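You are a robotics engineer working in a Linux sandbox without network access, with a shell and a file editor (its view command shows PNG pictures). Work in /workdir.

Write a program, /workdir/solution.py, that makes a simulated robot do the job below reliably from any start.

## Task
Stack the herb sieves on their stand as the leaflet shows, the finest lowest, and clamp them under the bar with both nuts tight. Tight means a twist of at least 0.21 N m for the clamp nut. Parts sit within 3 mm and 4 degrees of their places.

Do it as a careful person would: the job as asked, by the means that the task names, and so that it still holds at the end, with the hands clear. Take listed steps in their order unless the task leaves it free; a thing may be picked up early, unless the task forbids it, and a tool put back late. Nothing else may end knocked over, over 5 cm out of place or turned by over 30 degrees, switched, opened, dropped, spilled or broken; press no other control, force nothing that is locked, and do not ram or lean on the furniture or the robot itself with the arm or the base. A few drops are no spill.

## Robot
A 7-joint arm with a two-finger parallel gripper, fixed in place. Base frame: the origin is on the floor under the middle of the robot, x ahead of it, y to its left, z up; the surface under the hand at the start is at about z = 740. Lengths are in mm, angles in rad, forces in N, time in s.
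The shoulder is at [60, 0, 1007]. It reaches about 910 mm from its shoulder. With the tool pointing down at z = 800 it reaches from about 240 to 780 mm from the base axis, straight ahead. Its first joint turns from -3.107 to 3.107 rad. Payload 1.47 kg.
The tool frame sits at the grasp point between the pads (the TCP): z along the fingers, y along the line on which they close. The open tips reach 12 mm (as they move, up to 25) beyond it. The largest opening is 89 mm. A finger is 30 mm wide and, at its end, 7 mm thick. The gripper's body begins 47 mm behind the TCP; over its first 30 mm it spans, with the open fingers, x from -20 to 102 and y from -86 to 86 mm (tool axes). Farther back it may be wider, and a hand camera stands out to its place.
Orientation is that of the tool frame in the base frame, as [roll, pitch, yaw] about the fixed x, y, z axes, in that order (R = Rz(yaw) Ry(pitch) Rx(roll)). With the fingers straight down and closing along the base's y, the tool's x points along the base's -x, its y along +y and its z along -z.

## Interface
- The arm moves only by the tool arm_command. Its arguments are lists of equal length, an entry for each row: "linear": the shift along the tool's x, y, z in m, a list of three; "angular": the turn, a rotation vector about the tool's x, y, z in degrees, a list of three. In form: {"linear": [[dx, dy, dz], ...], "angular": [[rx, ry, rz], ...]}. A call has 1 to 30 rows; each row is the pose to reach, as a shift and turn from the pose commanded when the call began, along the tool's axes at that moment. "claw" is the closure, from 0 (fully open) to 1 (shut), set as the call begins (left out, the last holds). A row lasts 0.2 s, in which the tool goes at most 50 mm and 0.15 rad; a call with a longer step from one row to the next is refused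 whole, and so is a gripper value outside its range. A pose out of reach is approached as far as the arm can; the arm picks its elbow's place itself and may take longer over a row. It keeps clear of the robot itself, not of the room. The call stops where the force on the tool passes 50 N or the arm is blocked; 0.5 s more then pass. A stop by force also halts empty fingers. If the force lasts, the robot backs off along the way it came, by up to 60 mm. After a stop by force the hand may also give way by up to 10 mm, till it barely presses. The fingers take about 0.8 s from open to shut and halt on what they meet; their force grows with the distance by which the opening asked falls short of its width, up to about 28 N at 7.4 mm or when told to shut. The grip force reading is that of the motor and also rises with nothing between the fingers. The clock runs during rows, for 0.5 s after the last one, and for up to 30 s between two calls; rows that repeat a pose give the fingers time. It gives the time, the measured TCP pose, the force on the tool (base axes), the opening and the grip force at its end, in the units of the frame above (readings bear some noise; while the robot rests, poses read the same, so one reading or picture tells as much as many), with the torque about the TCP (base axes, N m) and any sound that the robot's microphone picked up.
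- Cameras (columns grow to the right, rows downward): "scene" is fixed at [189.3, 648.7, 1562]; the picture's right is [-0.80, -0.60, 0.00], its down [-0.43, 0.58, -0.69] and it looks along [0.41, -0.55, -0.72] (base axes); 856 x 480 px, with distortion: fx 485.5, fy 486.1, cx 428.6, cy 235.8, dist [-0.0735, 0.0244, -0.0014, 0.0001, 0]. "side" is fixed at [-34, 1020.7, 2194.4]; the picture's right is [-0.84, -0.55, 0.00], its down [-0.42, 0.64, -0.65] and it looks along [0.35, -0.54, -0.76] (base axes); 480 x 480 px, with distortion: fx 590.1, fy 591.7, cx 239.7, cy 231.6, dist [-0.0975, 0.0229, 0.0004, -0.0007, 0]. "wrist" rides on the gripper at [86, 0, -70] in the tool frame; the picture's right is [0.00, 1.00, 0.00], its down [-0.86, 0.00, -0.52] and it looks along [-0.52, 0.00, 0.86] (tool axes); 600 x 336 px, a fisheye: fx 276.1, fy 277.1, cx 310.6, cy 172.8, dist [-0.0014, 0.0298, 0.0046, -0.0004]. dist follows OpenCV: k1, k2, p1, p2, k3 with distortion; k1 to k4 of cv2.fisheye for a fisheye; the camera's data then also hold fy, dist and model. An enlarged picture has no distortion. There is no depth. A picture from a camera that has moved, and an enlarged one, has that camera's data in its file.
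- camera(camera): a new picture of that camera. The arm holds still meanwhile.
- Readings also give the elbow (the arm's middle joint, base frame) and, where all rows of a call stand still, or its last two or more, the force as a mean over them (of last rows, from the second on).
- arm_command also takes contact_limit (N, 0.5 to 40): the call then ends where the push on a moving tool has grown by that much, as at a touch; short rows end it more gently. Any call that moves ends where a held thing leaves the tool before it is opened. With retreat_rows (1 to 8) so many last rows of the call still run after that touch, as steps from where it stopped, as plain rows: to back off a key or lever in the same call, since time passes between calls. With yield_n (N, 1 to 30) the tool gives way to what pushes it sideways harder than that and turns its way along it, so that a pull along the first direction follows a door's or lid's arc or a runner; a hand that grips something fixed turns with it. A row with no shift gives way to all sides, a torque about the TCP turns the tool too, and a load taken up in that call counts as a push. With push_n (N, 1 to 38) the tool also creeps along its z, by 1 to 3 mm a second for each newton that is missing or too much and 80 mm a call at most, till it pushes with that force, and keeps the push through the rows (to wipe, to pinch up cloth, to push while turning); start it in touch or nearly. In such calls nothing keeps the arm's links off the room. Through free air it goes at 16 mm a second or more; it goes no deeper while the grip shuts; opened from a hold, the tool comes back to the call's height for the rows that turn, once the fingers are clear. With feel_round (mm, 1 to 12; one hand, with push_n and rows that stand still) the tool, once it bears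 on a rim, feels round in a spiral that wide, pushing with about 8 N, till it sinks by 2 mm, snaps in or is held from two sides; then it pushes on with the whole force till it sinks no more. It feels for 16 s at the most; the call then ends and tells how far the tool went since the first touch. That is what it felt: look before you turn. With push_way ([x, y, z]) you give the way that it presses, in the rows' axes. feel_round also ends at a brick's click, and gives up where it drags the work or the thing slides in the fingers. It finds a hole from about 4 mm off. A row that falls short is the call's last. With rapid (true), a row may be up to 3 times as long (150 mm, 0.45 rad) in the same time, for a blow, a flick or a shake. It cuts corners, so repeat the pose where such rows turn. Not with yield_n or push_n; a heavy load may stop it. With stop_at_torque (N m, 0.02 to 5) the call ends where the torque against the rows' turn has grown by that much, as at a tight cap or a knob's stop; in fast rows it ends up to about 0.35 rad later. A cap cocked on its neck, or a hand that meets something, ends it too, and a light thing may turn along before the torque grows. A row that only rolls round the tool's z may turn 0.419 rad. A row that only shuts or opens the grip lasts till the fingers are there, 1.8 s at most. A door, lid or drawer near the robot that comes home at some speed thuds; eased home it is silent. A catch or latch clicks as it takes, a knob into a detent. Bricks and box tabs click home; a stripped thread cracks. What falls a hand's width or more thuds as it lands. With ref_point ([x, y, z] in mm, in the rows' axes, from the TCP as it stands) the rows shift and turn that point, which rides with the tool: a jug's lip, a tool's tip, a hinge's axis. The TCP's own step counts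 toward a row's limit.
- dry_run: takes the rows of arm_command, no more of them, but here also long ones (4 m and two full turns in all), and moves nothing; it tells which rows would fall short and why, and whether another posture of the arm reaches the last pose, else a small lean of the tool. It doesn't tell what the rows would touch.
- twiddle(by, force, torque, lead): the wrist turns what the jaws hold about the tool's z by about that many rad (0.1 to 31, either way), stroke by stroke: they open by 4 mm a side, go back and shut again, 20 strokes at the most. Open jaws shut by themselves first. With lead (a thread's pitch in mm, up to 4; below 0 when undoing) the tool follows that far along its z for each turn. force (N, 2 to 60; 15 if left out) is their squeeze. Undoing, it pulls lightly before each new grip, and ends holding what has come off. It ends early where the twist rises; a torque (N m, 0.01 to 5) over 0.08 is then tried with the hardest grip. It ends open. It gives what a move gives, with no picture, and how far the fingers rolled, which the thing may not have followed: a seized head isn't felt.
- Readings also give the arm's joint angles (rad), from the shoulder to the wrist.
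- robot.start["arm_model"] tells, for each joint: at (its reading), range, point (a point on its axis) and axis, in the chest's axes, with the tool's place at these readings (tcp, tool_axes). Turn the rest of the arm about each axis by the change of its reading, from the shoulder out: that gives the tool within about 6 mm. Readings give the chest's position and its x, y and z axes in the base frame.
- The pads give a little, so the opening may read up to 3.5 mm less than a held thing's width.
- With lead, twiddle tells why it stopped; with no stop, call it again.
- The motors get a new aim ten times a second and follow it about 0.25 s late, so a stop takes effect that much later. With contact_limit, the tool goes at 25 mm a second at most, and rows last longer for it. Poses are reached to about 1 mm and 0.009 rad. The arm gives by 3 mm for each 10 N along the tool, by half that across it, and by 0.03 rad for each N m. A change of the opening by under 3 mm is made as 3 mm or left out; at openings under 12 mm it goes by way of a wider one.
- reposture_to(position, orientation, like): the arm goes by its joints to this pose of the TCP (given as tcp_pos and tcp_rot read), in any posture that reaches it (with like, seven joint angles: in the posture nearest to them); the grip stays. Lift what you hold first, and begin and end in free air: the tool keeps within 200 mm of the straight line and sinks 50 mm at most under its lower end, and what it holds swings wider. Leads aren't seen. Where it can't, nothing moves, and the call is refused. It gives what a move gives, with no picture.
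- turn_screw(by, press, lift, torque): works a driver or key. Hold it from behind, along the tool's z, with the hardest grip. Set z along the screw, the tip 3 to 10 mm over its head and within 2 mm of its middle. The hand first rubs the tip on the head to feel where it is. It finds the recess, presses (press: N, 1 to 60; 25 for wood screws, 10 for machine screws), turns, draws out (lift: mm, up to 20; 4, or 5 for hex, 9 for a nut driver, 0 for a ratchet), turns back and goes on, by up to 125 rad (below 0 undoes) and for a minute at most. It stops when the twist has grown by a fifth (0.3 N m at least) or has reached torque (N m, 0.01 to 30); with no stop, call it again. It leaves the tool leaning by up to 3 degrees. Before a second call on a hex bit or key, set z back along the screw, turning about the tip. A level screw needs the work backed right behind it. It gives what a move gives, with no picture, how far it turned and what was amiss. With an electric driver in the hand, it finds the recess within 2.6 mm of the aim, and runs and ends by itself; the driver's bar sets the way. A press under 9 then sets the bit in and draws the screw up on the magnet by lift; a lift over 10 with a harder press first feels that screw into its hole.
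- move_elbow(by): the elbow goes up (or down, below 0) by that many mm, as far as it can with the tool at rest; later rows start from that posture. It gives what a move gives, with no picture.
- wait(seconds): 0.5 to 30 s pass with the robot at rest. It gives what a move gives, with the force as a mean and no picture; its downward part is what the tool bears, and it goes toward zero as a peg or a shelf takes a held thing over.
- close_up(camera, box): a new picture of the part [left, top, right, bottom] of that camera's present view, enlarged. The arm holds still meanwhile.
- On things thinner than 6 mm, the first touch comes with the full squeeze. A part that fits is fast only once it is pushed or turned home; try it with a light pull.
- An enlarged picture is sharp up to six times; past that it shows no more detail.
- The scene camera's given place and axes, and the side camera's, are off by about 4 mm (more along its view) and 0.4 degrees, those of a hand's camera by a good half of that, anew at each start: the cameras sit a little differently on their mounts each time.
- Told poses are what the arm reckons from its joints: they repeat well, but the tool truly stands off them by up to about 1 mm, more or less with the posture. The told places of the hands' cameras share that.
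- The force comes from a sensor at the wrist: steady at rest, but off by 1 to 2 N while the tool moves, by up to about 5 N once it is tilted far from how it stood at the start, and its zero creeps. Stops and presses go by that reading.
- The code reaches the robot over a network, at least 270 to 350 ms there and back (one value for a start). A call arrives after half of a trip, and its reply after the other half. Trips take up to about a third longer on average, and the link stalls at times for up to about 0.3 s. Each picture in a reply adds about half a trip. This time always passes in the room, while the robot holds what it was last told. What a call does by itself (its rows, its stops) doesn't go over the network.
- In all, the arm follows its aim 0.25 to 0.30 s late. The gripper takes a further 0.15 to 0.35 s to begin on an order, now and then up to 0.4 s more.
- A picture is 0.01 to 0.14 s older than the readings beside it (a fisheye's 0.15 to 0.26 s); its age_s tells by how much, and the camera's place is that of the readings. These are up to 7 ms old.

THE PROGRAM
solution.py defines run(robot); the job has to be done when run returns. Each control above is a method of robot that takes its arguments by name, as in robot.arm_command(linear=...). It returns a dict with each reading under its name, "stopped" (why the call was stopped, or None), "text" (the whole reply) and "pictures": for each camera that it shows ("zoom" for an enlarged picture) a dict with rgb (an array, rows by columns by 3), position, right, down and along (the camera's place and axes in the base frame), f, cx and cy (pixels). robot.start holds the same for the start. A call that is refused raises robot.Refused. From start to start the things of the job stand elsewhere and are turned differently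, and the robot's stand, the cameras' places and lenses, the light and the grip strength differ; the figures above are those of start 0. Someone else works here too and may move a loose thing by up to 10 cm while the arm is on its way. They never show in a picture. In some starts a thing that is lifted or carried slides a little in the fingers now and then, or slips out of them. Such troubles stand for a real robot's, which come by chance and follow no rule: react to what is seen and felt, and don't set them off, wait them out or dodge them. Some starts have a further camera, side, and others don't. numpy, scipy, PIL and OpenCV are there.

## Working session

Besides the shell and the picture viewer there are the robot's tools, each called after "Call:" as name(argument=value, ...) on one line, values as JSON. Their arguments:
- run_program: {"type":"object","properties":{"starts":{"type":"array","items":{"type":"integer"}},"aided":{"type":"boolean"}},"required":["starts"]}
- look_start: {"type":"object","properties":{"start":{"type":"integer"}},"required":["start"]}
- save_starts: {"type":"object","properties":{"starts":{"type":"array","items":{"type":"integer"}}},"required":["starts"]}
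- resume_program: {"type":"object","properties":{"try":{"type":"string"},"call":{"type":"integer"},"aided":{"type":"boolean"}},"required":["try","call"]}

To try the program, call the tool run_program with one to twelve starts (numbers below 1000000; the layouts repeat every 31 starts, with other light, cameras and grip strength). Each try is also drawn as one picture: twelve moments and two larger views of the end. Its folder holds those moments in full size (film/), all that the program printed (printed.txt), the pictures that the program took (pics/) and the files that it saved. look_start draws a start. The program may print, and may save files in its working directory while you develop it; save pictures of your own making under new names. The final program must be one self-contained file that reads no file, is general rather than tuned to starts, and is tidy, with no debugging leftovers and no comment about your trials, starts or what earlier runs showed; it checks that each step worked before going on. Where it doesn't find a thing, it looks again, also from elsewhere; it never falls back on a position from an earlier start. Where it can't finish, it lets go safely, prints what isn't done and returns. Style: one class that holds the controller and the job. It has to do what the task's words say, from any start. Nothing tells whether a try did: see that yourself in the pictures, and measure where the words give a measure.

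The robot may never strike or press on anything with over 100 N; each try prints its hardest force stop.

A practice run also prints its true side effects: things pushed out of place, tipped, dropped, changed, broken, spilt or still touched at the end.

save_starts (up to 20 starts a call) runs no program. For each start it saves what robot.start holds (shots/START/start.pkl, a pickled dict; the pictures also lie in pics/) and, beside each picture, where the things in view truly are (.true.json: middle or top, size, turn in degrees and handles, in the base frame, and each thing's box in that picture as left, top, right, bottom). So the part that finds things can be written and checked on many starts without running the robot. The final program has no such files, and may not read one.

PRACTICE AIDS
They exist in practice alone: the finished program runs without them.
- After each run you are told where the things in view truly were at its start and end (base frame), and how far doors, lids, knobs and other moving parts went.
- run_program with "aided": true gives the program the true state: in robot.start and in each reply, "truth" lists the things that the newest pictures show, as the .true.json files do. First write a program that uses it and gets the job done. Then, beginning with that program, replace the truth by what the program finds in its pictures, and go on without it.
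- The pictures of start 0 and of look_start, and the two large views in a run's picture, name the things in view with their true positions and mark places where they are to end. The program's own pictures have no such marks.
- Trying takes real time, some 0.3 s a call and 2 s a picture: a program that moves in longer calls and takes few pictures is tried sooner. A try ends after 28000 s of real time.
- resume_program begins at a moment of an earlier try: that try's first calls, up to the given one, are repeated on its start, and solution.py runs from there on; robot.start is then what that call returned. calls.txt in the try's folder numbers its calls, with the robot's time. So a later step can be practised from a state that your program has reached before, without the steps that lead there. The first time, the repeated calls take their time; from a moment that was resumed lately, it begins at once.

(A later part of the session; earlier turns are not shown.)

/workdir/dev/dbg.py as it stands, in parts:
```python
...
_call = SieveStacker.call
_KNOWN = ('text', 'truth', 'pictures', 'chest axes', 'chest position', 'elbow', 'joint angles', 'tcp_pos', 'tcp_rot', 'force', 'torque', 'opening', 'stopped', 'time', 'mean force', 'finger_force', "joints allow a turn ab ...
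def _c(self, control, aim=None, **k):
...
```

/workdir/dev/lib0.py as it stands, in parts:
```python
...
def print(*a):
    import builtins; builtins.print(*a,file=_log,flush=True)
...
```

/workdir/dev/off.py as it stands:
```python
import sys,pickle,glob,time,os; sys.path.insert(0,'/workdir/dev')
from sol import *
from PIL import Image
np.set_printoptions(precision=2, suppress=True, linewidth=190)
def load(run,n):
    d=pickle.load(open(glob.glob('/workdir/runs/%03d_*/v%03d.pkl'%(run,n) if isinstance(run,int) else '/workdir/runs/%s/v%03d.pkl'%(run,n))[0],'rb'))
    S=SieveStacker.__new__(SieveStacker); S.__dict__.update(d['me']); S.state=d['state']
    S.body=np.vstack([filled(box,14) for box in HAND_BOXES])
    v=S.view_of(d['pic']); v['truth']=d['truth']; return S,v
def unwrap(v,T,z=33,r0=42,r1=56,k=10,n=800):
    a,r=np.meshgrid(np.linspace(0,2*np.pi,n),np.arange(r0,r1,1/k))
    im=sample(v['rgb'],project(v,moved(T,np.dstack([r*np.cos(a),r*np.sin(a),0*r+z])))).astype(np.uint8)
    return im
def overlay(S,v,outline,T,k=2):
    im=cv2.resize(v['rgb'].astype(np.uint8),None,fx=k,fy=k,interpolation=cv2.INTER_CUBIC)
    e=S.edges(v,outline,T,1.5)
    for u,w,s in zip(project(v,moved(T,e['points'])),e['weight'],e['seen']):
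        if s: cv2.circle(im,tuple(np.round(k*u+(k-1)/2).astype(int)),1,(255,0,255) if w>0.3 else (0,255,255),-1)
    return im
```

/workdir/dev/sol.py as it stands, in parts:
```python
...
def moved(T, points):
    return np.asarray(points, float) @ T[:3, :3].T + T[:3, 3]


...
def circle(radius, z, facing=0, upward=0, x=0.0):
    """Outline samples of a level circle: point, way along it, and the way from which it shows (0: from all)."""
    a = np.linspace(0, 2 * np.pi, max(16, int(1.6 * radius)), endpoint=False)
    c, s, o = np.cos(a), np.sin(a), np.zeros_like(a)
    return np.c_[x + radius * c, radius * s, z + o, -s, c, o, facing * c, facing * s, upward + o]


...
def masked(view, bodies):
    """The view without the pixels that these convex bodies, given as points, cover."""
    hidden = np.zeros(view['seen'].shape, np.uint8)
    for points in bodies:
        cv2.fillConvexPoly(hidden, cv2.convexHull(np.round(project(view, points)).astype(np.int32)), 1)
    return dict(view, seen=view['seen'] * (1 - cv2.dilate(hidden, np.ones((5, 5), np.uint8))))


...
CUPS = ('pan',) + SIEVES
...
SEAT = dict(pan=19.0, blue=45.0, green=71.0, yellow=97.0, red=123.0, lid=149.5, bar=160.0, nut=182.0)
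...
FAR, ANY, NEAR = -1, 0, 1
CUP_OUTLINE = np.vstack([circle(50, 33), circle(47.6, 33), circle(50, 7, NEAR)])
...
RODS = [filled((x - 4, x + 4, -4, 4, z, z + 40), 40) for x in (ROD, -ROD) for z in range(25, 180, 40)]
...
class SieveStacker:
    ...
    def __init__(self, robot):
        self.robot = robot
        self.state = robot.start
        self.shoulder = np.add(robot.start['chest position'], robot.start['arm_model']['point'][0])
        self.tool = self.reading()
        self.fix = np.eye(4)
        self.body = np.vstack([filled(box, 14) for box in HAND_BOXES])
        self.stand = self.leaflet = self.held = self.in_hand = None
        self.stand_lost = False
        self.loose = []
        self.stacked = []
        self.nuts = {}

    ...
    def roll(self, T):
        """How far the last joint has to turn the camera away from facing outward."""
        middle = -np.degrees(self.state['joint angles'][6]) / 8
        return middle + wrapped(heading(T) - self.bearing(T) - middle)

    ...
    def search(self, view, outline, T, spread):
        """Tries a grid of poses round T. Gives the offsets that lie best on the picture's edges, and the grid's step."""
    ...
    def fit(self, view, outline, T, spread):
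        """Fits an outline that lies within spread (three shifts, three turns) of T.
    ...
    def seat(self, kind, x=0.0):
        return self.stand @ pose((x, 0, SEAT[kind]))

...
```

```bash
cd /workdir && cat > /tmp/t11.py <<'EOF'
import sys,re; sys.path.insert(0,'/workdir/dev')
from off import *
d=pickle.load(open('shots/0/start.pkl','rb')); print(d['arm_model']['range'])
for run in sys.argv[1:]:
    L=open('runs/%s/log.txt'%run).read(); L=L[L.index('> clamp'):]
    print(run, 'grip forces', )
    for m in re.finditer(r"\* look (\d+)|twidd .*?\} (<.*?>).*?op (\S+) q(.*)",L):
        if m[1]:
            d=pickle.load(open('runs/%s/v%03d.pkl'%(run,int(m[1])),'rb'))
            print('  look',m[1],[(t['centre'],t['yaw']) for t in d['truth'] if 'nut' in t['name']],np.round(d['state']['joint angles'],1), d['state'].get("joints allow a turn about the tool's z of"))
        else: print('       tw',m[2],m[4].strip()[-60:])
EOF
python3 /tmp/t11.py 021_start15 021_start18; grep -o "finger_force[^,]*" runs/021_start18/log.txt | head -2; python3 - <<'EOF'
import pickle,glob
for r in sorted(glob.glob('/workdir/runs/021_*')+glob.glob('/workdir/runs/01[78]_*')):
    f=[pickle.load(open(p,'rb')) for p in sorted(glob.glob(r+'/v*.pkl'))]
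    print(r[-12:],[d['state']['finger_force'] for d in f if d['me']['held']=='nut'])
EOF
```

```text
[[-3.05433, 3.05433], [-2.02458, 2.05949], [-3.05433, 3.05433], [-0.05236, 3.15905], [-3.05433, 3.05433], [-1.65806, 3.10669], [-3.05433, 3.05433]]
021_start15 grip forces
  look 65 [([513.0, -167.0, 929.0], 10.0), ([375.0, -142.0, 929.0], 168.0)] [-0.1 -0.5 -0.3  2.4 -0.1  1.2  0.1] [3.142, -4.189]
       tw <375.1 -141.8 946.0 y-60.6 s1.1> {'fingers rolled': 16.336, 'strokes': 7}
  look 66 [([513.0, -167.0, 929.0], 10.0), ([375.0, -142.0, 926.0], -47.0)] [-0.2  0.  -0.2  2.   0.   1.2 -0. ] [2.967, -2.967]
       tw <513.1 -166.6 945.1 y-56.4 s0.5> {'fingers rolled': 16.336, 'strokes': 7}
  look 67 [([513.0, -167.0, 926.0], 153.0), ([375.0, -142.0, 926.0], -47.0)] [-0.2 -0.5 -0.2  2.4 -0.1  1.2  0.1] [4.189, -4.189]
       tw <375.5 -141.9 942.6 y-20.5 s0.7> {'fingers rolled': 15.621, 'strokes': 7}
  look 68 [([513.0, -167.0, 926.0], 153.0), ([375.0, -142.0, 923.0], 138.0)] [-0.2  0.  -0.2  2.   0.   1.1 -0. ] [2.967, -2.967]
       tw <512.6 -166.8 945.2 y-15.8 s0.8> {'fingers rolled': 15.621, 'strokes': 7}
  look 69 [([513.0, -167.0, 923.0], -23.0), ([375.0, -142.0, 923.0], 138.0)] [-0.2 -0.4 -0.2  2.4 -0.1  1.1  0.1] [4.189, -4.189]
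       tw <374.5 -141.7 940.4 y156.3 s0.2> {'fingers rolled': 9.425, 'strokes': 6}
021_start18 grip forces
  look 65 [([573.0, -88.0, 929.0], 153.0), ([578.0, 52.0, 929.0], -84.0)] [ 1.   0.3 -1.   1.8  0.3  1.2 -0.2] [3.665, -2.967]
       tw <576.2 52.8 942.8 y-22.2 s0.1> {'fingers rolled': 16.336, 'strokes': 7}
  look 66 [([573.0, -88.0, 929.0], 153.0), ([578.0, 52.0, 926.0], 69.0)] [ 0.3  0.2 -0.5  1.8  0.1  1.2 -0.1] [3.142, -2.967]
       tw <572.2 -87.3 943.8 y-36.5 s0.8> {'fingers rolled': 16.336, 'strokes': 7}
  look 67 [([573.0, -88.0, 926.0], -53.0), ([578.0, 52.0, 926.0], 69.0)] [ 0.2  0.2 -0.1  1.8  0.   1.2 -0. ] [3.142, -2.967]
       tw <576.5 52.4 942.4 y9.9 s0.5> {'fingers rolled': 15.621, 'strokes': 7}
  look 68 [([573.0, -88.0, 926.0], -53.0), ([578.0, 52.0, 923.0], -107.0)] [-0.1  0.2 -0.1  1.8  0.   1.2 -0. ] [3.142, -2.967]
       tw <572.1 -87.3 942.3 y-5.2 s0.6> {'fingers rolled': 15.621, 'strokes': 7}
  look 69 [([573.0, -88.0, 923.0], 131.0), ([578.0, 52.0, 923.0], -107.0)] [ 0.1  0.2  0.   1.8 -0.   1.2  0. ] [2.967, -3.142]
       tw <576.3 53.4 941.9 y-62.7 s0.4>  the torque asked for {'fingers rolled': 1.92, 'strokes': 3}
  look 70 [([573.0, -88.0, 923.0], 131.0), ([578.0, 52.0, 923.0], 136.0)] [-0.1  0.2 -0.1  1.8  0.   1.2 -0. ] [3.142, -2.967]
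       tw <571.7 -86.2 940.5 y93.5 s0.2> the torque asked for {'fingers rolled': 7.034, 'strokes': 9}
  look 71 [([573.0, -88.0, 923.0], 50.0), ([578.0, 52.0, 923.0], 136.0)] [ 0.3  0.2 -0.2  1.8  0.   1.2 -0. ] [3.142, -2.967]
       tw <575.6 55.8 939.7 y145.7 s0.3> {'fingers rolled': 9.111, 'strokes': 8}
  look 72 [([573.0, -88.0, 923.0], 50.0), ([578.0, 52.0, 923.0], 131.0)] [ 1.   1.6 -2.1  1.7  1.5  2.1  3.1] [0.0, -6.109]
s/017_start1 [27.8, 27.6]
s/017_start3 [27.9, 27.9]
/018_start10 [27.9, 27.7]
/018_start11 [23.0, 22.5]
/018_start12 [28.0, 28.9]
/018_start13 [28.2, 28.4]
s/018_start2 [24.1, 23.9, 24.1]
s/018_start4 [28.1, 27.8]
s/018_start6 [27.1, 26.8]
s/018_start7 [24.9]
/021_start14 [28.5, 27.9]
/021_start15 [21.0, 20.6]
/021_start16 [27.5, 27.8]
/021_start17 [27.5, 28.1]
/021_start18 [27.8, 28.1]
/021_start19 [27.8, 28.0]
```

```bash
cd /workdir && for r in 013_start5 014_start5 015_start5; do echo == $r; sed -n '/^def _run(robot)/,$p' runs/$r/solution.py | tail -28; cat runs/$r/log.txt | sed -e 's/rd \[[^]]*\]//' -e "s/np.float64//" -e 's/^ *//' -e "s/; the commanded.*//" | grep -E "YAW|twidd|torque|wait|SPIN|^[0-9-]" | cut -c1-170 | tail -42; done
```

```text
== 013_start5
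def _run(robot):
    S = _restore(robot, '/workdir/runs/012_start5/v058.pkl')
    for x in (-ROD, ROD, -ROD, ROD):
        axis = S.seat('nut', x)
        tool = hand((*axis[:2, 3], 914.5 + 4.5 + finger_tip(29.6)), S.bearing(axis))
        for i in range(4):
            spin(S, -np.degrees(S.state['joint angles'][6]))
            if i == 0: S.travel(raised(tool, 30))
            S.move(tool)
            S.call('twiddle', by=4 * np.pi, lead=1.25, torque=TIGHT)
            _say(S.state['text'])
            S.look()
            if S.state['fingers rolled'] < 12: break
        spin(S, -np.degrees(S.state['joint angles'][6]))
        S.move(raised(tool, 30))
    # independent measure
    S.move(tool); S.set_fingers(0); S.call('wait', seconds=1)
    for i in range(8):
        spin(S, 2, 2); S.call('wait', seconds=0.5)
        if abs(S.state['torque'][2]) > 0.4: break
    S.set_fingers(44); S.move(raised(S.tool, 30)); S.look()
. twidd  {'by': 12.566370614359172, 'lead': 1.25, 'torque': 0.32} <436.3 52.8 941.1 y-132.8 s0.4>  F [0.1, 0.0, 0.0] T [0.0, 0.02, 0.02] op 45.2 q  STOP the twist at the 
{'stopped': 'the twist at the wrist rose to the torque asked for', 'time': 632.3, 'mean force': [0.12, 0.03, 0.02], 'finger_force': 0.0, 'fingers rolled': 8.884, 'strokes
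torque: [0.0, 0.02, 0.02]
stopped: the twist at the wrist rose to the torque asked for
. twidd  {'by': 12.566370614359172, 'lead': 1.25, 'torque': 0.32} <569.5 94.8 943.3 y9.8 s0.1>  F [0.2, -0.1, 0.1] T [0.02, 0.05, 0.01] op 44.4 q  STOP the twist at the w
{'stopped': 'the twist at the wrist rose to the torque asked for', 'time': 690.7, 'mean force': [0.14, -0.04, -0.11], 'finger_force': 0.1, 'fingers rolled': 5.794, 'strok
torque: [0.02, 0.05, 0.01]
stopped: the twist at the wrist rose to the torque asked for
. twidd  {'by': 12.566370614359172, 'lead': 1.25, 'torque': 0.32} <435.1 52.7 943.4 y-12.6 s0.0>  F [0.0, 0.0, 0.2] T [-0.01, 0.02, 0.01] op 45.2 q  STOP the twist at the
{'stopped': 'the twist at the wrist rose to the torque asked for', 'time': 711.0, 'mean force': [0.12, 0.05, 0.07], 'finger_force': 0.1, 'fingers rolled': 0.349, 'strokes
torque: [-0.01, 0.02, 0.01]
stopped: the twist at the wrist rose to the torque asked for
. twidd  {'by': 12.566370614359172, 'lead': 1.25, 'torque': 0.32} <569.5 94.8 943.8 y-11.6 s0.1>  F [0.1, -0.1, 0.1] T [0.01, 0.03, 0.01] op 44.4 q  STOP the twist at the
{'stopped': 'the twist at the wrist rose to the torque asked for', 'time': 733.0, 'mean force': [0.09, -0.14, 0.1], 'finger_force': 0.2, 'fingers rolled': 0.314, 'strokes
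torque: [0.01, 0.03, 0.01]
stopped: the twist at the wrist rose to the torque asked for
. wait  {'seconds': 1} <568.3 94.5 943.9 y10.7 s0.1>  F [0.2, -0.9, 0.1] T [-0.05, 0.02, 0.0] op 29.6 q   
. wait  {'seconds': 0.5} <568.3 94.5 943.8 y8.8 s0.1>  F [0.1, -0.7, 0.1] T [0.15, 0.03, 0.07] op 30.0 q   
. wait  {'seconds': 0.5} <568.3 94.5 943.8 y6.8 s0.1>  F [-0.2, 0.2, -0.1] T [-0.09, -0.01, 0.26] op 30.0 q   
. wait  {'seconds': 0.5} <568.3 94.5 943.8 y4.8 s0.1>  F [0.0, 0.0, -0.1] T [-0.05, 0.01, 0.26] op 30.0 q   
. wait  {'seconds': 0.5} <568.4 94.5 943.7 y2.7 s0.2>  F [0.1, -0.3, 0.1] T [0.21, 0.06, 0.09] op 30.0 q   
. wait  {'seconds': 0.5} <568.4 94.6 943.7 y0.8 s0.2>  F [0.1, -0.8, -0.1] T [0.22, 0.05, 0.02] op 30.0 q   
. wait  {'seconds': 0.5} <568.4 94.6 943.7 y-1.5 s0.2>  F [-0.1, 0.2, 0.0] T [-0.09, 0.01, 0.19] op 30.0 q   
. wait  {'seconds': 0.5} <568.4 94.7 943.7 y-3.4 s0.3>  F [-0.1, -0.6, 0.4] T [-0.04, 0.02, 0.08] op 29.6 q   
. wait  {'seconds': 0.5} <568.3 94.7 943.6 y-5.4 s0.1>  F [0.5, 0.0, 0.0] T [0.16, 0.09, 0.09] op 29.6 q   
== 014_start5
def _run(robot):
    S = _restore(robot, '/workdir/runs/012_start5/v058.pkl')
    axis = S.seat('nut', ROD)
    tool = hand((*axis[:2, 3], 914.5 + 4.5 + finger_tip(29.6)), S.bearing(axis))
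    S.move(tool); S.set_fingers(0); S.call('wait', seconds=1); yaws(S)
    for i in range(7):
        spin(S, -20, 4); yaws(S)
    for i in range(16):
        spin(S, 10, 2); yaws(S)
    for lim in (0.25, 0.3, 0.35, 0.4, 0.5):
        S.set_fingers(40); S.move(tool); S.set_fingers(0); S.call('wait', seconds=1)
        spin(S, 20, 1, stop_at_torque=lim); yaws(S)
    S.set_fingers(44); S.move(raised(S.tool, 30)); S.look()
. wait  {'seconds': 1} <568.3 94.5 943.9 y10.6 s0.1>  F [-0.3, 1.7, 0.1] T [0.24, 0.07, -0.01] op 29.6 q   
YAW [('sta', -162.0, 0), ('bar', -162.0, 0), ('nut', 153.0, 0), ('nut', -177.0, 0)] hand 10.6
YAW [('sta', -162.0, 0), ('bar', -162.0, 0), ('nut', 153.0, 0), ('nut', -165.0, 0)] hand 30.2
YAW [('sta', -162.0, 0), ('bar', -162.0, 0), ('nut', 153.0, 0), ('nut', -145.0, 0)] hand 50.0
YAW [('sta', -162.0, 0), ('bar', -162.0, 0), ('nut', 153.0, 0), ('nut', -125.0, 0)] hand 70.1
YAW [('sta', -162.0, 0), ('bar', -162.0, 0), ('nut', 153.0, 0), ('nut', -105.0, 0)] hand 90.3
YAW [('sta', -162.0, 0), ('bar', -162.0, 0), ('nut', 153.0, 0), ('nut', -85.0, 0)] hand 110.0
YAW [('sta', -162.0, 0), ('bar', -162.0, 0), ('nut', 153.0, 0), ('nut', -65.0, 0)] hand 130.3
YAW [('sta', -162.0, 0), ('bar', -162.0, 0), ('nut', 153.0, 0), ('nut', -45.0, 0)] hand 150.3
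YAW [('sta', -162.0, 0), ('bar', -162.0, 0), ('nut', 153.0, 0), ('nut', -55.0, 0)] hand 141.0
YAW [('sta', -162.0, 0), ('bar', -162.0, 0), ('nut', 153.0, 0), ('nut', -64.0, 0)] hand 130.9
YAW [('sta', -162.0, 0), ('bar', -162.0, 0), ('nut', 153.0, 0), ('nut', -74.0, 0)] hand 120.8
YAW [('sta', -162.0, 0), ('bar', -162.0, 0), ('nut', 153.0, 0), ('nut', -84.0, 0)] hand 110.8
YAW [('sta', -162.0, 0), ('bar', -162.0, 0), ('nut', 153.0, 0), ('nut', -94.0, 0)] hand 100.8
YAW [('sta', -162.0, 0), ('bar', -163.0, 0), ('nut', 153.0, 0), ('nut', -104.0, 0)] hand 90.5
YAW [('sta', -162.0, 0), ('bar', -163.0, 0), ('nut', 153.0, 0), ('nut', -114.0, 0)] hand 80.7
YAW [('sta', -162.0, 0), ('bar', -163.0, 0), ('nut', 153.0, 0), ('nut', -124.0, 0)] hand 70.8
YAW [('sta', -162.0, 0), ('bar', -163.0, 0), ('nut', 153.0, 0), ('nut', -133.0, 0)] hand 60.9
YAW [('sta', -162.0, 0), ('bar', -163.0, 0), ('nut', 153.0, 0), ('nut', -143.0, 0)] hand 51.0
YAW [('sta', -162.0, 0), ('bar', -163.0, 0), ('nut', 153.0, 0), ('nut', -153.0, 0)] hand 40.9
YAW [('sta', -162.0, 0), ('bar', -163.0, 0), ('nut', 153.0, 0), ('nut', -163.0, 0)] hand 31.0
YAW [('sta', -162.0, 0), ('bar', -163.0, 0), ('nut', 153.0, 0), ('nut', -172.0, 0)] hand 21.0
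YAW [('sta', -162.0, 0), ('bar', -163.0, 0), ('nut', 153.0, 0), ('nut', -177.0, 0)] hand 11.1
YAW [('sta', -162.0, 0), ('bar', -163.0, 0), ('nut', 153.0, 0), ('nut', -177.0, 0)] hand 0.7
YAW [('sta', -162.0, 0), ('bar', -163.0, 0), ('nut', 153.0, 0), ('nut', -177.0, 0)] hand -9.4
. wait  {'seconds': 1} <568.7 94.7 943.8 y10.4 s0.2>  F [-0.5, 2.4, 0.2] T [0.06, 0.0, 0.0] op 29.6 q   
. arm_c 20 {'stop_at_torque': 0.25} <568.6 94.6 943.8 y10.0 s0.3>  F [-0.5, 1.3, 0.1] T [-0.04, 0.01, -0.08] op 29.6 q  STOP stopped in row 3: the torque grew by the amou
YAW [('sta', -162.0, 0), ('bar', -163.0, 0), ('nut', 153.0, 0), ('nut', -177.0, 0)] hand 10.0
. wait  {'seconds': 1} <568.3 94.6 944.1 y10.7 s0.0>  F [-1.7, 0.1, 1.3] T [0.15, 0.08, -0.03] op 29.6 q   
. arm_c 20 {'stop_at_torque': 0.3} <568.3 94.6 944.1 y-9.3 s0.0>  F [-0.2, 3.3, -0.2] T [0.09, 0.0, 0.06] op 29.2 q   
YAW [('sta', -162.0, 0), ('bar', -163.0, 0), ('nut', 153.0, 0), ('nut', -177.0, 0)] hand -9.3
. wait  {'seconds': 1} <568.7 94.8 943.2 y10.8 s0.2>  F [-0.5, 2.4, 0.0] T [0.18, -0.01, 0.05] op 29.6 q   
. arm_c 20 {'stop_at_torque': 0.35} <568.8 94.8 943.2 y9.9 s0.2>  F [0.0, 1.8, -0.3] T [0.07, -0.01, -0.1] op 29.6 q  STOP stopped in row 3: the torque grew by the amount
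YAW [('sta', -162.0, 0), ('bar', -163.0, 0), ('nut', 153.0, 0), ('nut', -177.0, 0)] hand 9.9
. wait  {'seconds': 1} <568.4 94.7 943.3 y10.7 s0.2>  F [-0.6, 3.0, 0.0] T [0.11, 0.02, 0.13] op 29.6 q   
. arm_c 20 {'stop_at_torque': 0.4} <568.4 94.7 943.3 y-9.3 s0.2>  F [-0.2, 3.3, -0.2] T [0.12, 0.0, 0.06] op 29.2 q   
YAW [('sta', -162.0, 0), ('bar', -163.0, 0), ('nut', 153.0, 0), ('nut', -177.0, 0)] hand -8.9
. wait  {'seconds': 1} <567.9 94.7 944.3 y10.8 s0.4>  F [-1.7, 2.1, 0.1] T [0.02, 0.0, -0.02] op 29.6 q   
. arm_c 20 {'stop_at_torque': 0.5} <567.9 94.7 944.3 y-9.2 s0.4>  F [-0.5, 3.8, -0.2] T [0.2, 0.01, 0.06] op 29.2 q   
YAW [('sta', -162.0, 0), ('bar', -163.0, 0), ('nut', 153.0, 0), ('nut', -177.0, 0)] hand -9.3
== 015_start5
def _run(robot):
    S = _restore(robot, '/workdir/runs/012_start5/v058.pkl')
    _say('YAW ---- B curve with A tight')
    goto(S, -ROD, 0); yaws(S)
    for i in range(5): spin(S, -20, 4); yaws(S)
    for i in range(8): spin(S, 15, 3); yaws(S)
    _say('YAW ---- B loose')
    for i in range(2):
        goto(S, -ROD, -135); spin(S, -270, 10); yaws(S)
    _say('YAW ---- A curve with B loose')
    goto(S, ROD, 140); yaws(S)
    for i in range(18): spin(S, 15, 3); yaws(S)
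    S.set_fingers(44); S.move(raised(S.tool, 30)); S.look()
YAW ---- B curve with A tight
. wait  {'seconds': 0.5} <435.1 52.6 943.7 y8.1 s0.2>  F [-0.2, 1.8, 0.3] T [0.2, 0.09, -0.06] op 29.6 q   
YAW [('sta', -162.0, 0), ('bar', -162.0, 0), ('nut', 153.0, 0), ('nut', -177.0, 0)] hand 8.1
YAW [('sta', -162.0, 0), ('bar', -162.0, 0), ('nut', 153.0, 0), ('nut', -177.0, 0)] hand 27.2
YAW [('sta', -162.0, 0), ('bar', -162.0, 0), ('nut', 153.0, 0), ('nut', -177.0, 0)] hand 47.5
YAW [('sta', -162.0, 0), ('bar', -162.0, 0), ('nut', 154.0, 0), ('nut', -177.0, 0)] hand 67.3
YAW [('sta', -162.0, 0), ('bar', -162.0, 0), ('nut', 154.0, 0), ('nut', -177.0, 0)] hand 87.3
YAW [('sta', -162.0, 0), ('bar', -162.0, 0), ('nut', 154.0, 0), ('nut', -177.0, 0)] hand 107.6
YAW [('sta', -162.0, 0), ('bar', -162.0, 0), ('nut', 154.0, 0), ('nut', -177.0, 0)] hand 93.1
YAW [('sta', -162.0, 0), ('bar', -162.0, 0), ('nut', 154.0, 0), ('nut', -177.0, 0)] hand 78.3
YAW [('sta', -162.0, 0), ('bar', -162.0, 0), ('nut', 154.0, 0), ('nut', -177.0, 0)] hand 63.3
YAW [('sta', -162.0, 0), ('bar', -162.0, 0), ('nut', 154.0, 0), ('nut', -177.0, 0)] hand 48.3
YAW [('sta', -162.0, 0), ('bar', -162.0, 0), ('nut', 154.0, 0), ('nut', -177.0, 0)] hand 33.3
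YAW [('sta', -162.0, 0), ('bar', -162.0, 0), ('nut', 154.0, 0), ('nut', -177.0, 0)] hand 18.4
YAW [('sta', -162.0, 0), ('bar', -162.0, 0), ('nut', 154.0, 0), ('nut', -177.0, 0)] hand 3.0
YAW [('sta', -162.0, 0), ('bar', -162.0, 0), ('nut', 154.0, 0), ('nut', -177.0, 0)] hand -11.5
YAW ---- B loose
. wait  {'seconds': 0.5} <434.9 51.1 943.5 y-127.6 s0.2>  F [1.7, -0.4, -0.1] T [0.01, -0.04, -0.11] op 29.2 q   
YAW [('sta', -162.0, 0), ('bar', -162.0, 0), ('nut', 155.0, 0), ('nut', -177.0, 0)] hand 142.3
. wait  {'seconds': 0.5} <435.1 51.9 943.6 y-127.2 s0.4>  F [1.8, -0.2, -0.3] T [0.02, 0.08, -0.11] op 29.2 q   
YAW [('sta', -162.0, 0), ('bar', -162.0, 0), ('nut', 156.0, 0), ('nut', -177.0, 0)] hand 142.6
YAW ---- A curve with B loose
. wait  {'seconds': 0.5} <568.6 94.8 944.7 y150.5 s0.2>  F [0.9, 0.9, -0.1] T [0.13, 0.03, -0.02] op 30.0 q   
YAW [('sta', -162.0, 0), ('bar', -162.0, 0), ('nut', 156.0, 0), ('nut', -177.0, 0)] hand 150.5
YAW [('sta', -162.0, 0), ('bar', -162.0, 0), ('nut', 156.0, 0), ('nut', -177.0, 0)] hand 136.4
YAW [('sta', -162.0, 0), ('bar', -163.0, 0), ('nut', 156.0, 0), ('nut', -177.0, 0)] hand 121.1
YAW [('sta', -162.0, 0), ('bar', -163.0, 0), ('nut', 156.0, 0), ('nut', -177.0, 0)] hand 106.2
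YAW [('sta', -162.0, 0), ('bar', -163.0, 0), ('nut', 156.0, 0), ('nut', -177.0, 0)] hand 90.9
YAW [('sta', -162.0, 0), ('bar', -163.0, 0), ('nut', 156.0, 0), ('nut', -177.0, 0)] hand 76.1
YAW [('sta', -162.0, 0), ('bar', -163.0, 0), ('nut', 156.0, 0), ('nut', -177.0, 0)] hand 61.2
YAW [('sta', -162.0, 0), ('bar', -163.0, 0), ('nut', 156.0, 0), ('nut', -177.0, 0)] hand 46.2
YAW [('sta', -162.0, 0), ('bar', -163.0, 0), ('nut', 156.0, 0), ('nut', -177.0, 0)] hand 30.9
YAW [('sta', -162.0, 0), ('bar', -163.0, 0), ('nut', 156.0, 0), ('nut', -177.0, 0)] hand 16.4
YAW [('sta', -162.0, 0), ('bar', -163.0, 0), ('nut', 156.0, 0), ('nut', -177.0, 0)] hand 1.2
YAW [('sta', -162.0, 0), ('bar', -163.0, 0), ('nut', 156.0, 0), ('nut', -177.0, 0)] hand -13.5
YAW [('sta', -162.0, 0), ('bar', -163.0, 0), ('nut', 156.0, 0), ('nut', -177.0, 0)] hand -29.0
YAW [('sta', -162.0, 0), ('bar', -163.0, 0), ('nut', 156.0, 0), ('nut', -177.0, 0)] hand -43.5
YAW [('sta', -162.0, 0), ('bar', -163.0, 0), ('nut', 156.0, 0), ('nut', -177.0, 0)] hand -59.1
YAW [('sta', -162.0, 0), ('bar', -163.0, 0), ('nut', 156.0, 0), ('nut', -177.0, 0)] hand -73.6
YAW [('sta', -162.0, 0), ('bar', -163.0, 0), ('nut', 156.0, 0), ('nut', -177.0, 0)] hand -89.0
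YAW [('sta', -162.0, 0), ('bar', -163.0, 0), ('nut', 156.0, 0), ('nut', -177.0, 0)] hand -103.6
YAW [('sta', -162.0, 0), ('bar', -163.0, 0), ('nut', 156.0, 0), ('nut', -177.0, 0)] hand -119.2
```

```bash
cd /workdir && python3 - <<'EOF'
import re
for r in ('014_start5','015_start5'):
    L=open('/workdir/runs/%s/log.txt'%r).read().split('\n'); out=[]
    for i,l in enumerate(L):
        if l.startswith("YAW [") :
            m=re.search(r'T \[(.*?)\] op (\S+)',L[i-1]); y=re.findall(r"'nut', (\S+?),",l)
            if m: out.append('h%s n%s/%s T%s op%s'%(l.split()[-1],y[0][:-2],y[1][:-2],m[1].split(',')[2],m[2]))
    print(r,' | '.join(out))
EOF
sed -n '/^{.stopped/,+16p' runs/013_start5/log.txt | head -22 | cut -c1-600
```

```text
014_start5 h10.6 n153/-177 T -0.01 op29.6 | h30.2 n153/-165 T -0.13 op28.8 | h50.0 n153/-145 T -0.21 op28.8 | h70.1 n153/-125 T -0.11 op28.8 | h90.3 n153/-105 T -0.11 op28.8 | h110.0 n153/-85 T -0.13 op28.8 | h130.3 n153/-65 T -0.08 op28.8 | h150.3 n153/-45 T -0.06 op28.8 | h141.0 n153/-55 T 0.1 op28.8 | h130.9 n153/-64 T 0.17 op28.8 | h120.8 n153/-74 T 0.15 op28.8 | h110.8 n153/-84 T 0.16 op28.8 | h100.8 n153/-94 T 0.18 op28.8 | h90.5 n153/-104 T 0.17 op28.8 | h80.7 n153/-114 T 0.24 op28.8 | h70.8 n153/-124 T 0.24 op28.8 | h60.9 n153/-133 T 0.22 op28.8 | h51.0 n153/-143 T 0.32 op29.2 | h40.9 n153/-153 T 0.32 op29.2 | h31.0 n153/-163 T 0.21 op29.2 | h21.0 n153/-172 T 0.28 op29.2 | h11.1 n153/-177 T 0.38 op29.6 | h0.7 n153/-177 T 0.23 op30.0 | h-9.4 n153/-177 T 0.04 op29.2 | h10.0 n153/-177 T -0.08 op29.6 | h-9.3 n153/-177 T 0.06 op29.2 | h9.9 n153/-177 T -0.1 op29.6 | h-8.9 n153/-177 T 0.06 op29.2 | h-9.3 n153/-177 T 0.06 op29.2
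015_start5 h8.1 n153/-177 T -0.06 op29.6 | h27.2 n153/-177 T -0.27 op29.6 | h47.5 n153/-177 T -0.21 op29.2 | h67.3 n154/-177 T -0.16 op30.0 | h87.3 n154/-177 T -0.27 op29.6 | h107.6 n154/-177 T -0.07 op29.2 | h93.1 n154/-177 T 0.22 op30.0 | h78.3 n154/-177 T 0.35 op29.2 | h63.3 n154/-177 T 0.26 op30.0 | h48.3 n154/-177 T 0.33 op28.8 | h33.3 n154/-177 T 0.2 op30.0 | h18.4 n154/-177 T 0.33 op28.8 | h3.0 n154/-177 T 0.21 op30.0 | h-11.5 n154/-177 T 0.28 op28.8 | h142.3 n155/-177 T -0.36 op29.2 | h142.6 n156/-177 T -0.26 op29.2 | h150.5 n156/-177 T -0.02 op30.0 | h136.4 n156/-177 T 0.38 op29.2 | h121.1 n156/-177 T 0.24 op30.0 | h106.2 n156/-177 T 0.36 op29.2 | h90.9 n156/-177 T 0.23 op30.0 | h76.1 n156/-177 T 0.39 op29.2 | h61.2 n156/-177 T 0.23 op30.0 | h46.2 n156/-177 T 0.4 op29.2 | h30.9 n156/-177 T 0.24 op30.0 | h16.4 n156/-177 T 0.37 op29.2 | h1.2 n156/-177 T 0.23 op30.0 | h-13.5 n156/-177 T 0.37 op29.2 | h-29.0 n156/-177 T 0.24 op30.0 | h-43.5 n156/-177 T 0.38 op29.2 | h-59.1 n156/-177 T 0.24 op30.0 | h-73.6 n156/-177 T 0.34 op29.2 | h-89.0 n156/-177 T 0.24 op30.0 | h-103.6 n156/-177 T 0.35 op29.2 | h-119.2 n156/-177 T 0.22 op30.0
```

```bash
cd /workdir && cat > /tmp/t8.py <<'EOF'
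import sys,re; sys.path.insert(0,'/workdir/dev')
from off import *
order=list(SEAT); R={}
O={'all':CUP_OUTLINE,'outer':circle(50,33),'o+n':np.vstack([circle(50,33),circle(47.6,33,NEAR)]),'o+n+f':np.vstack([circle(50,33),circle(47.6,33,NEAR),circle(50,7,NEAR)])}
for d in sorted(glob.glob('runs/01[78]_*')+glob.glob('runs/021_*')):
    L=open(d+'/log.txt').read(); out=[]
    for m in re.finditer(r'> inspect \((\w+)\).*?\* look (\d+).*?< inspect (\S)',L,re.S):
        kind,n=m[1],int(m[2])
        if kind not in CUPS: continue
        S,v=load(os.path.basename(d),n); vm=masked(v, moved(S.stand, RODS))
        for name,o in O.items():
            q=S.fit(vm,o,S.seat(kind),(1.5,1.5,0,0,0,0))[1]
            R.setdefault((name,'present' if m[3]=='<' else 'absent'),[]).append(q)
            if m[3]=='<' and kind!='red': R.setdefault((name,'absent'),[]).append(S.fit(vm,o,S.seat(order[order.index(kind)+1]),(1.5,1.5,0,0,0,0))[1])
for k,q in R.items(): print(k,len(q),np.percentile(q,[0,5,50,95,100]))
EOF
time python3 /tmp/t8.py
```

```text
('all', 'present') 81 [0.57 0.63 0.78 0.89 0.91]
('all', 'absent') 67 [0.22 0.24 0.31 0.38 0.4 ]
('outer', 'present') 81 [0.59 0.7  0.85 0.97 0.98]
('outer', 'absent') 67 [0.15 0.16 0.24 0.34 0.4 ]
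('o+n', 'present') 81 [0.58 0.71 0.81 0.95 0.97]
('o+n', 'absent') 67 [0.18 0.2  0.29 0.38 0.44]
('o+n+f', 'present') 81 [0.62 0.73 0.81 0.89 0.9 ]
('o+n+f', 'absent') 67 [0.27 0.31 0.38 0.45 0.48]
real	0m30.197s
user	0m29.523s
sys	0m0.153s
```

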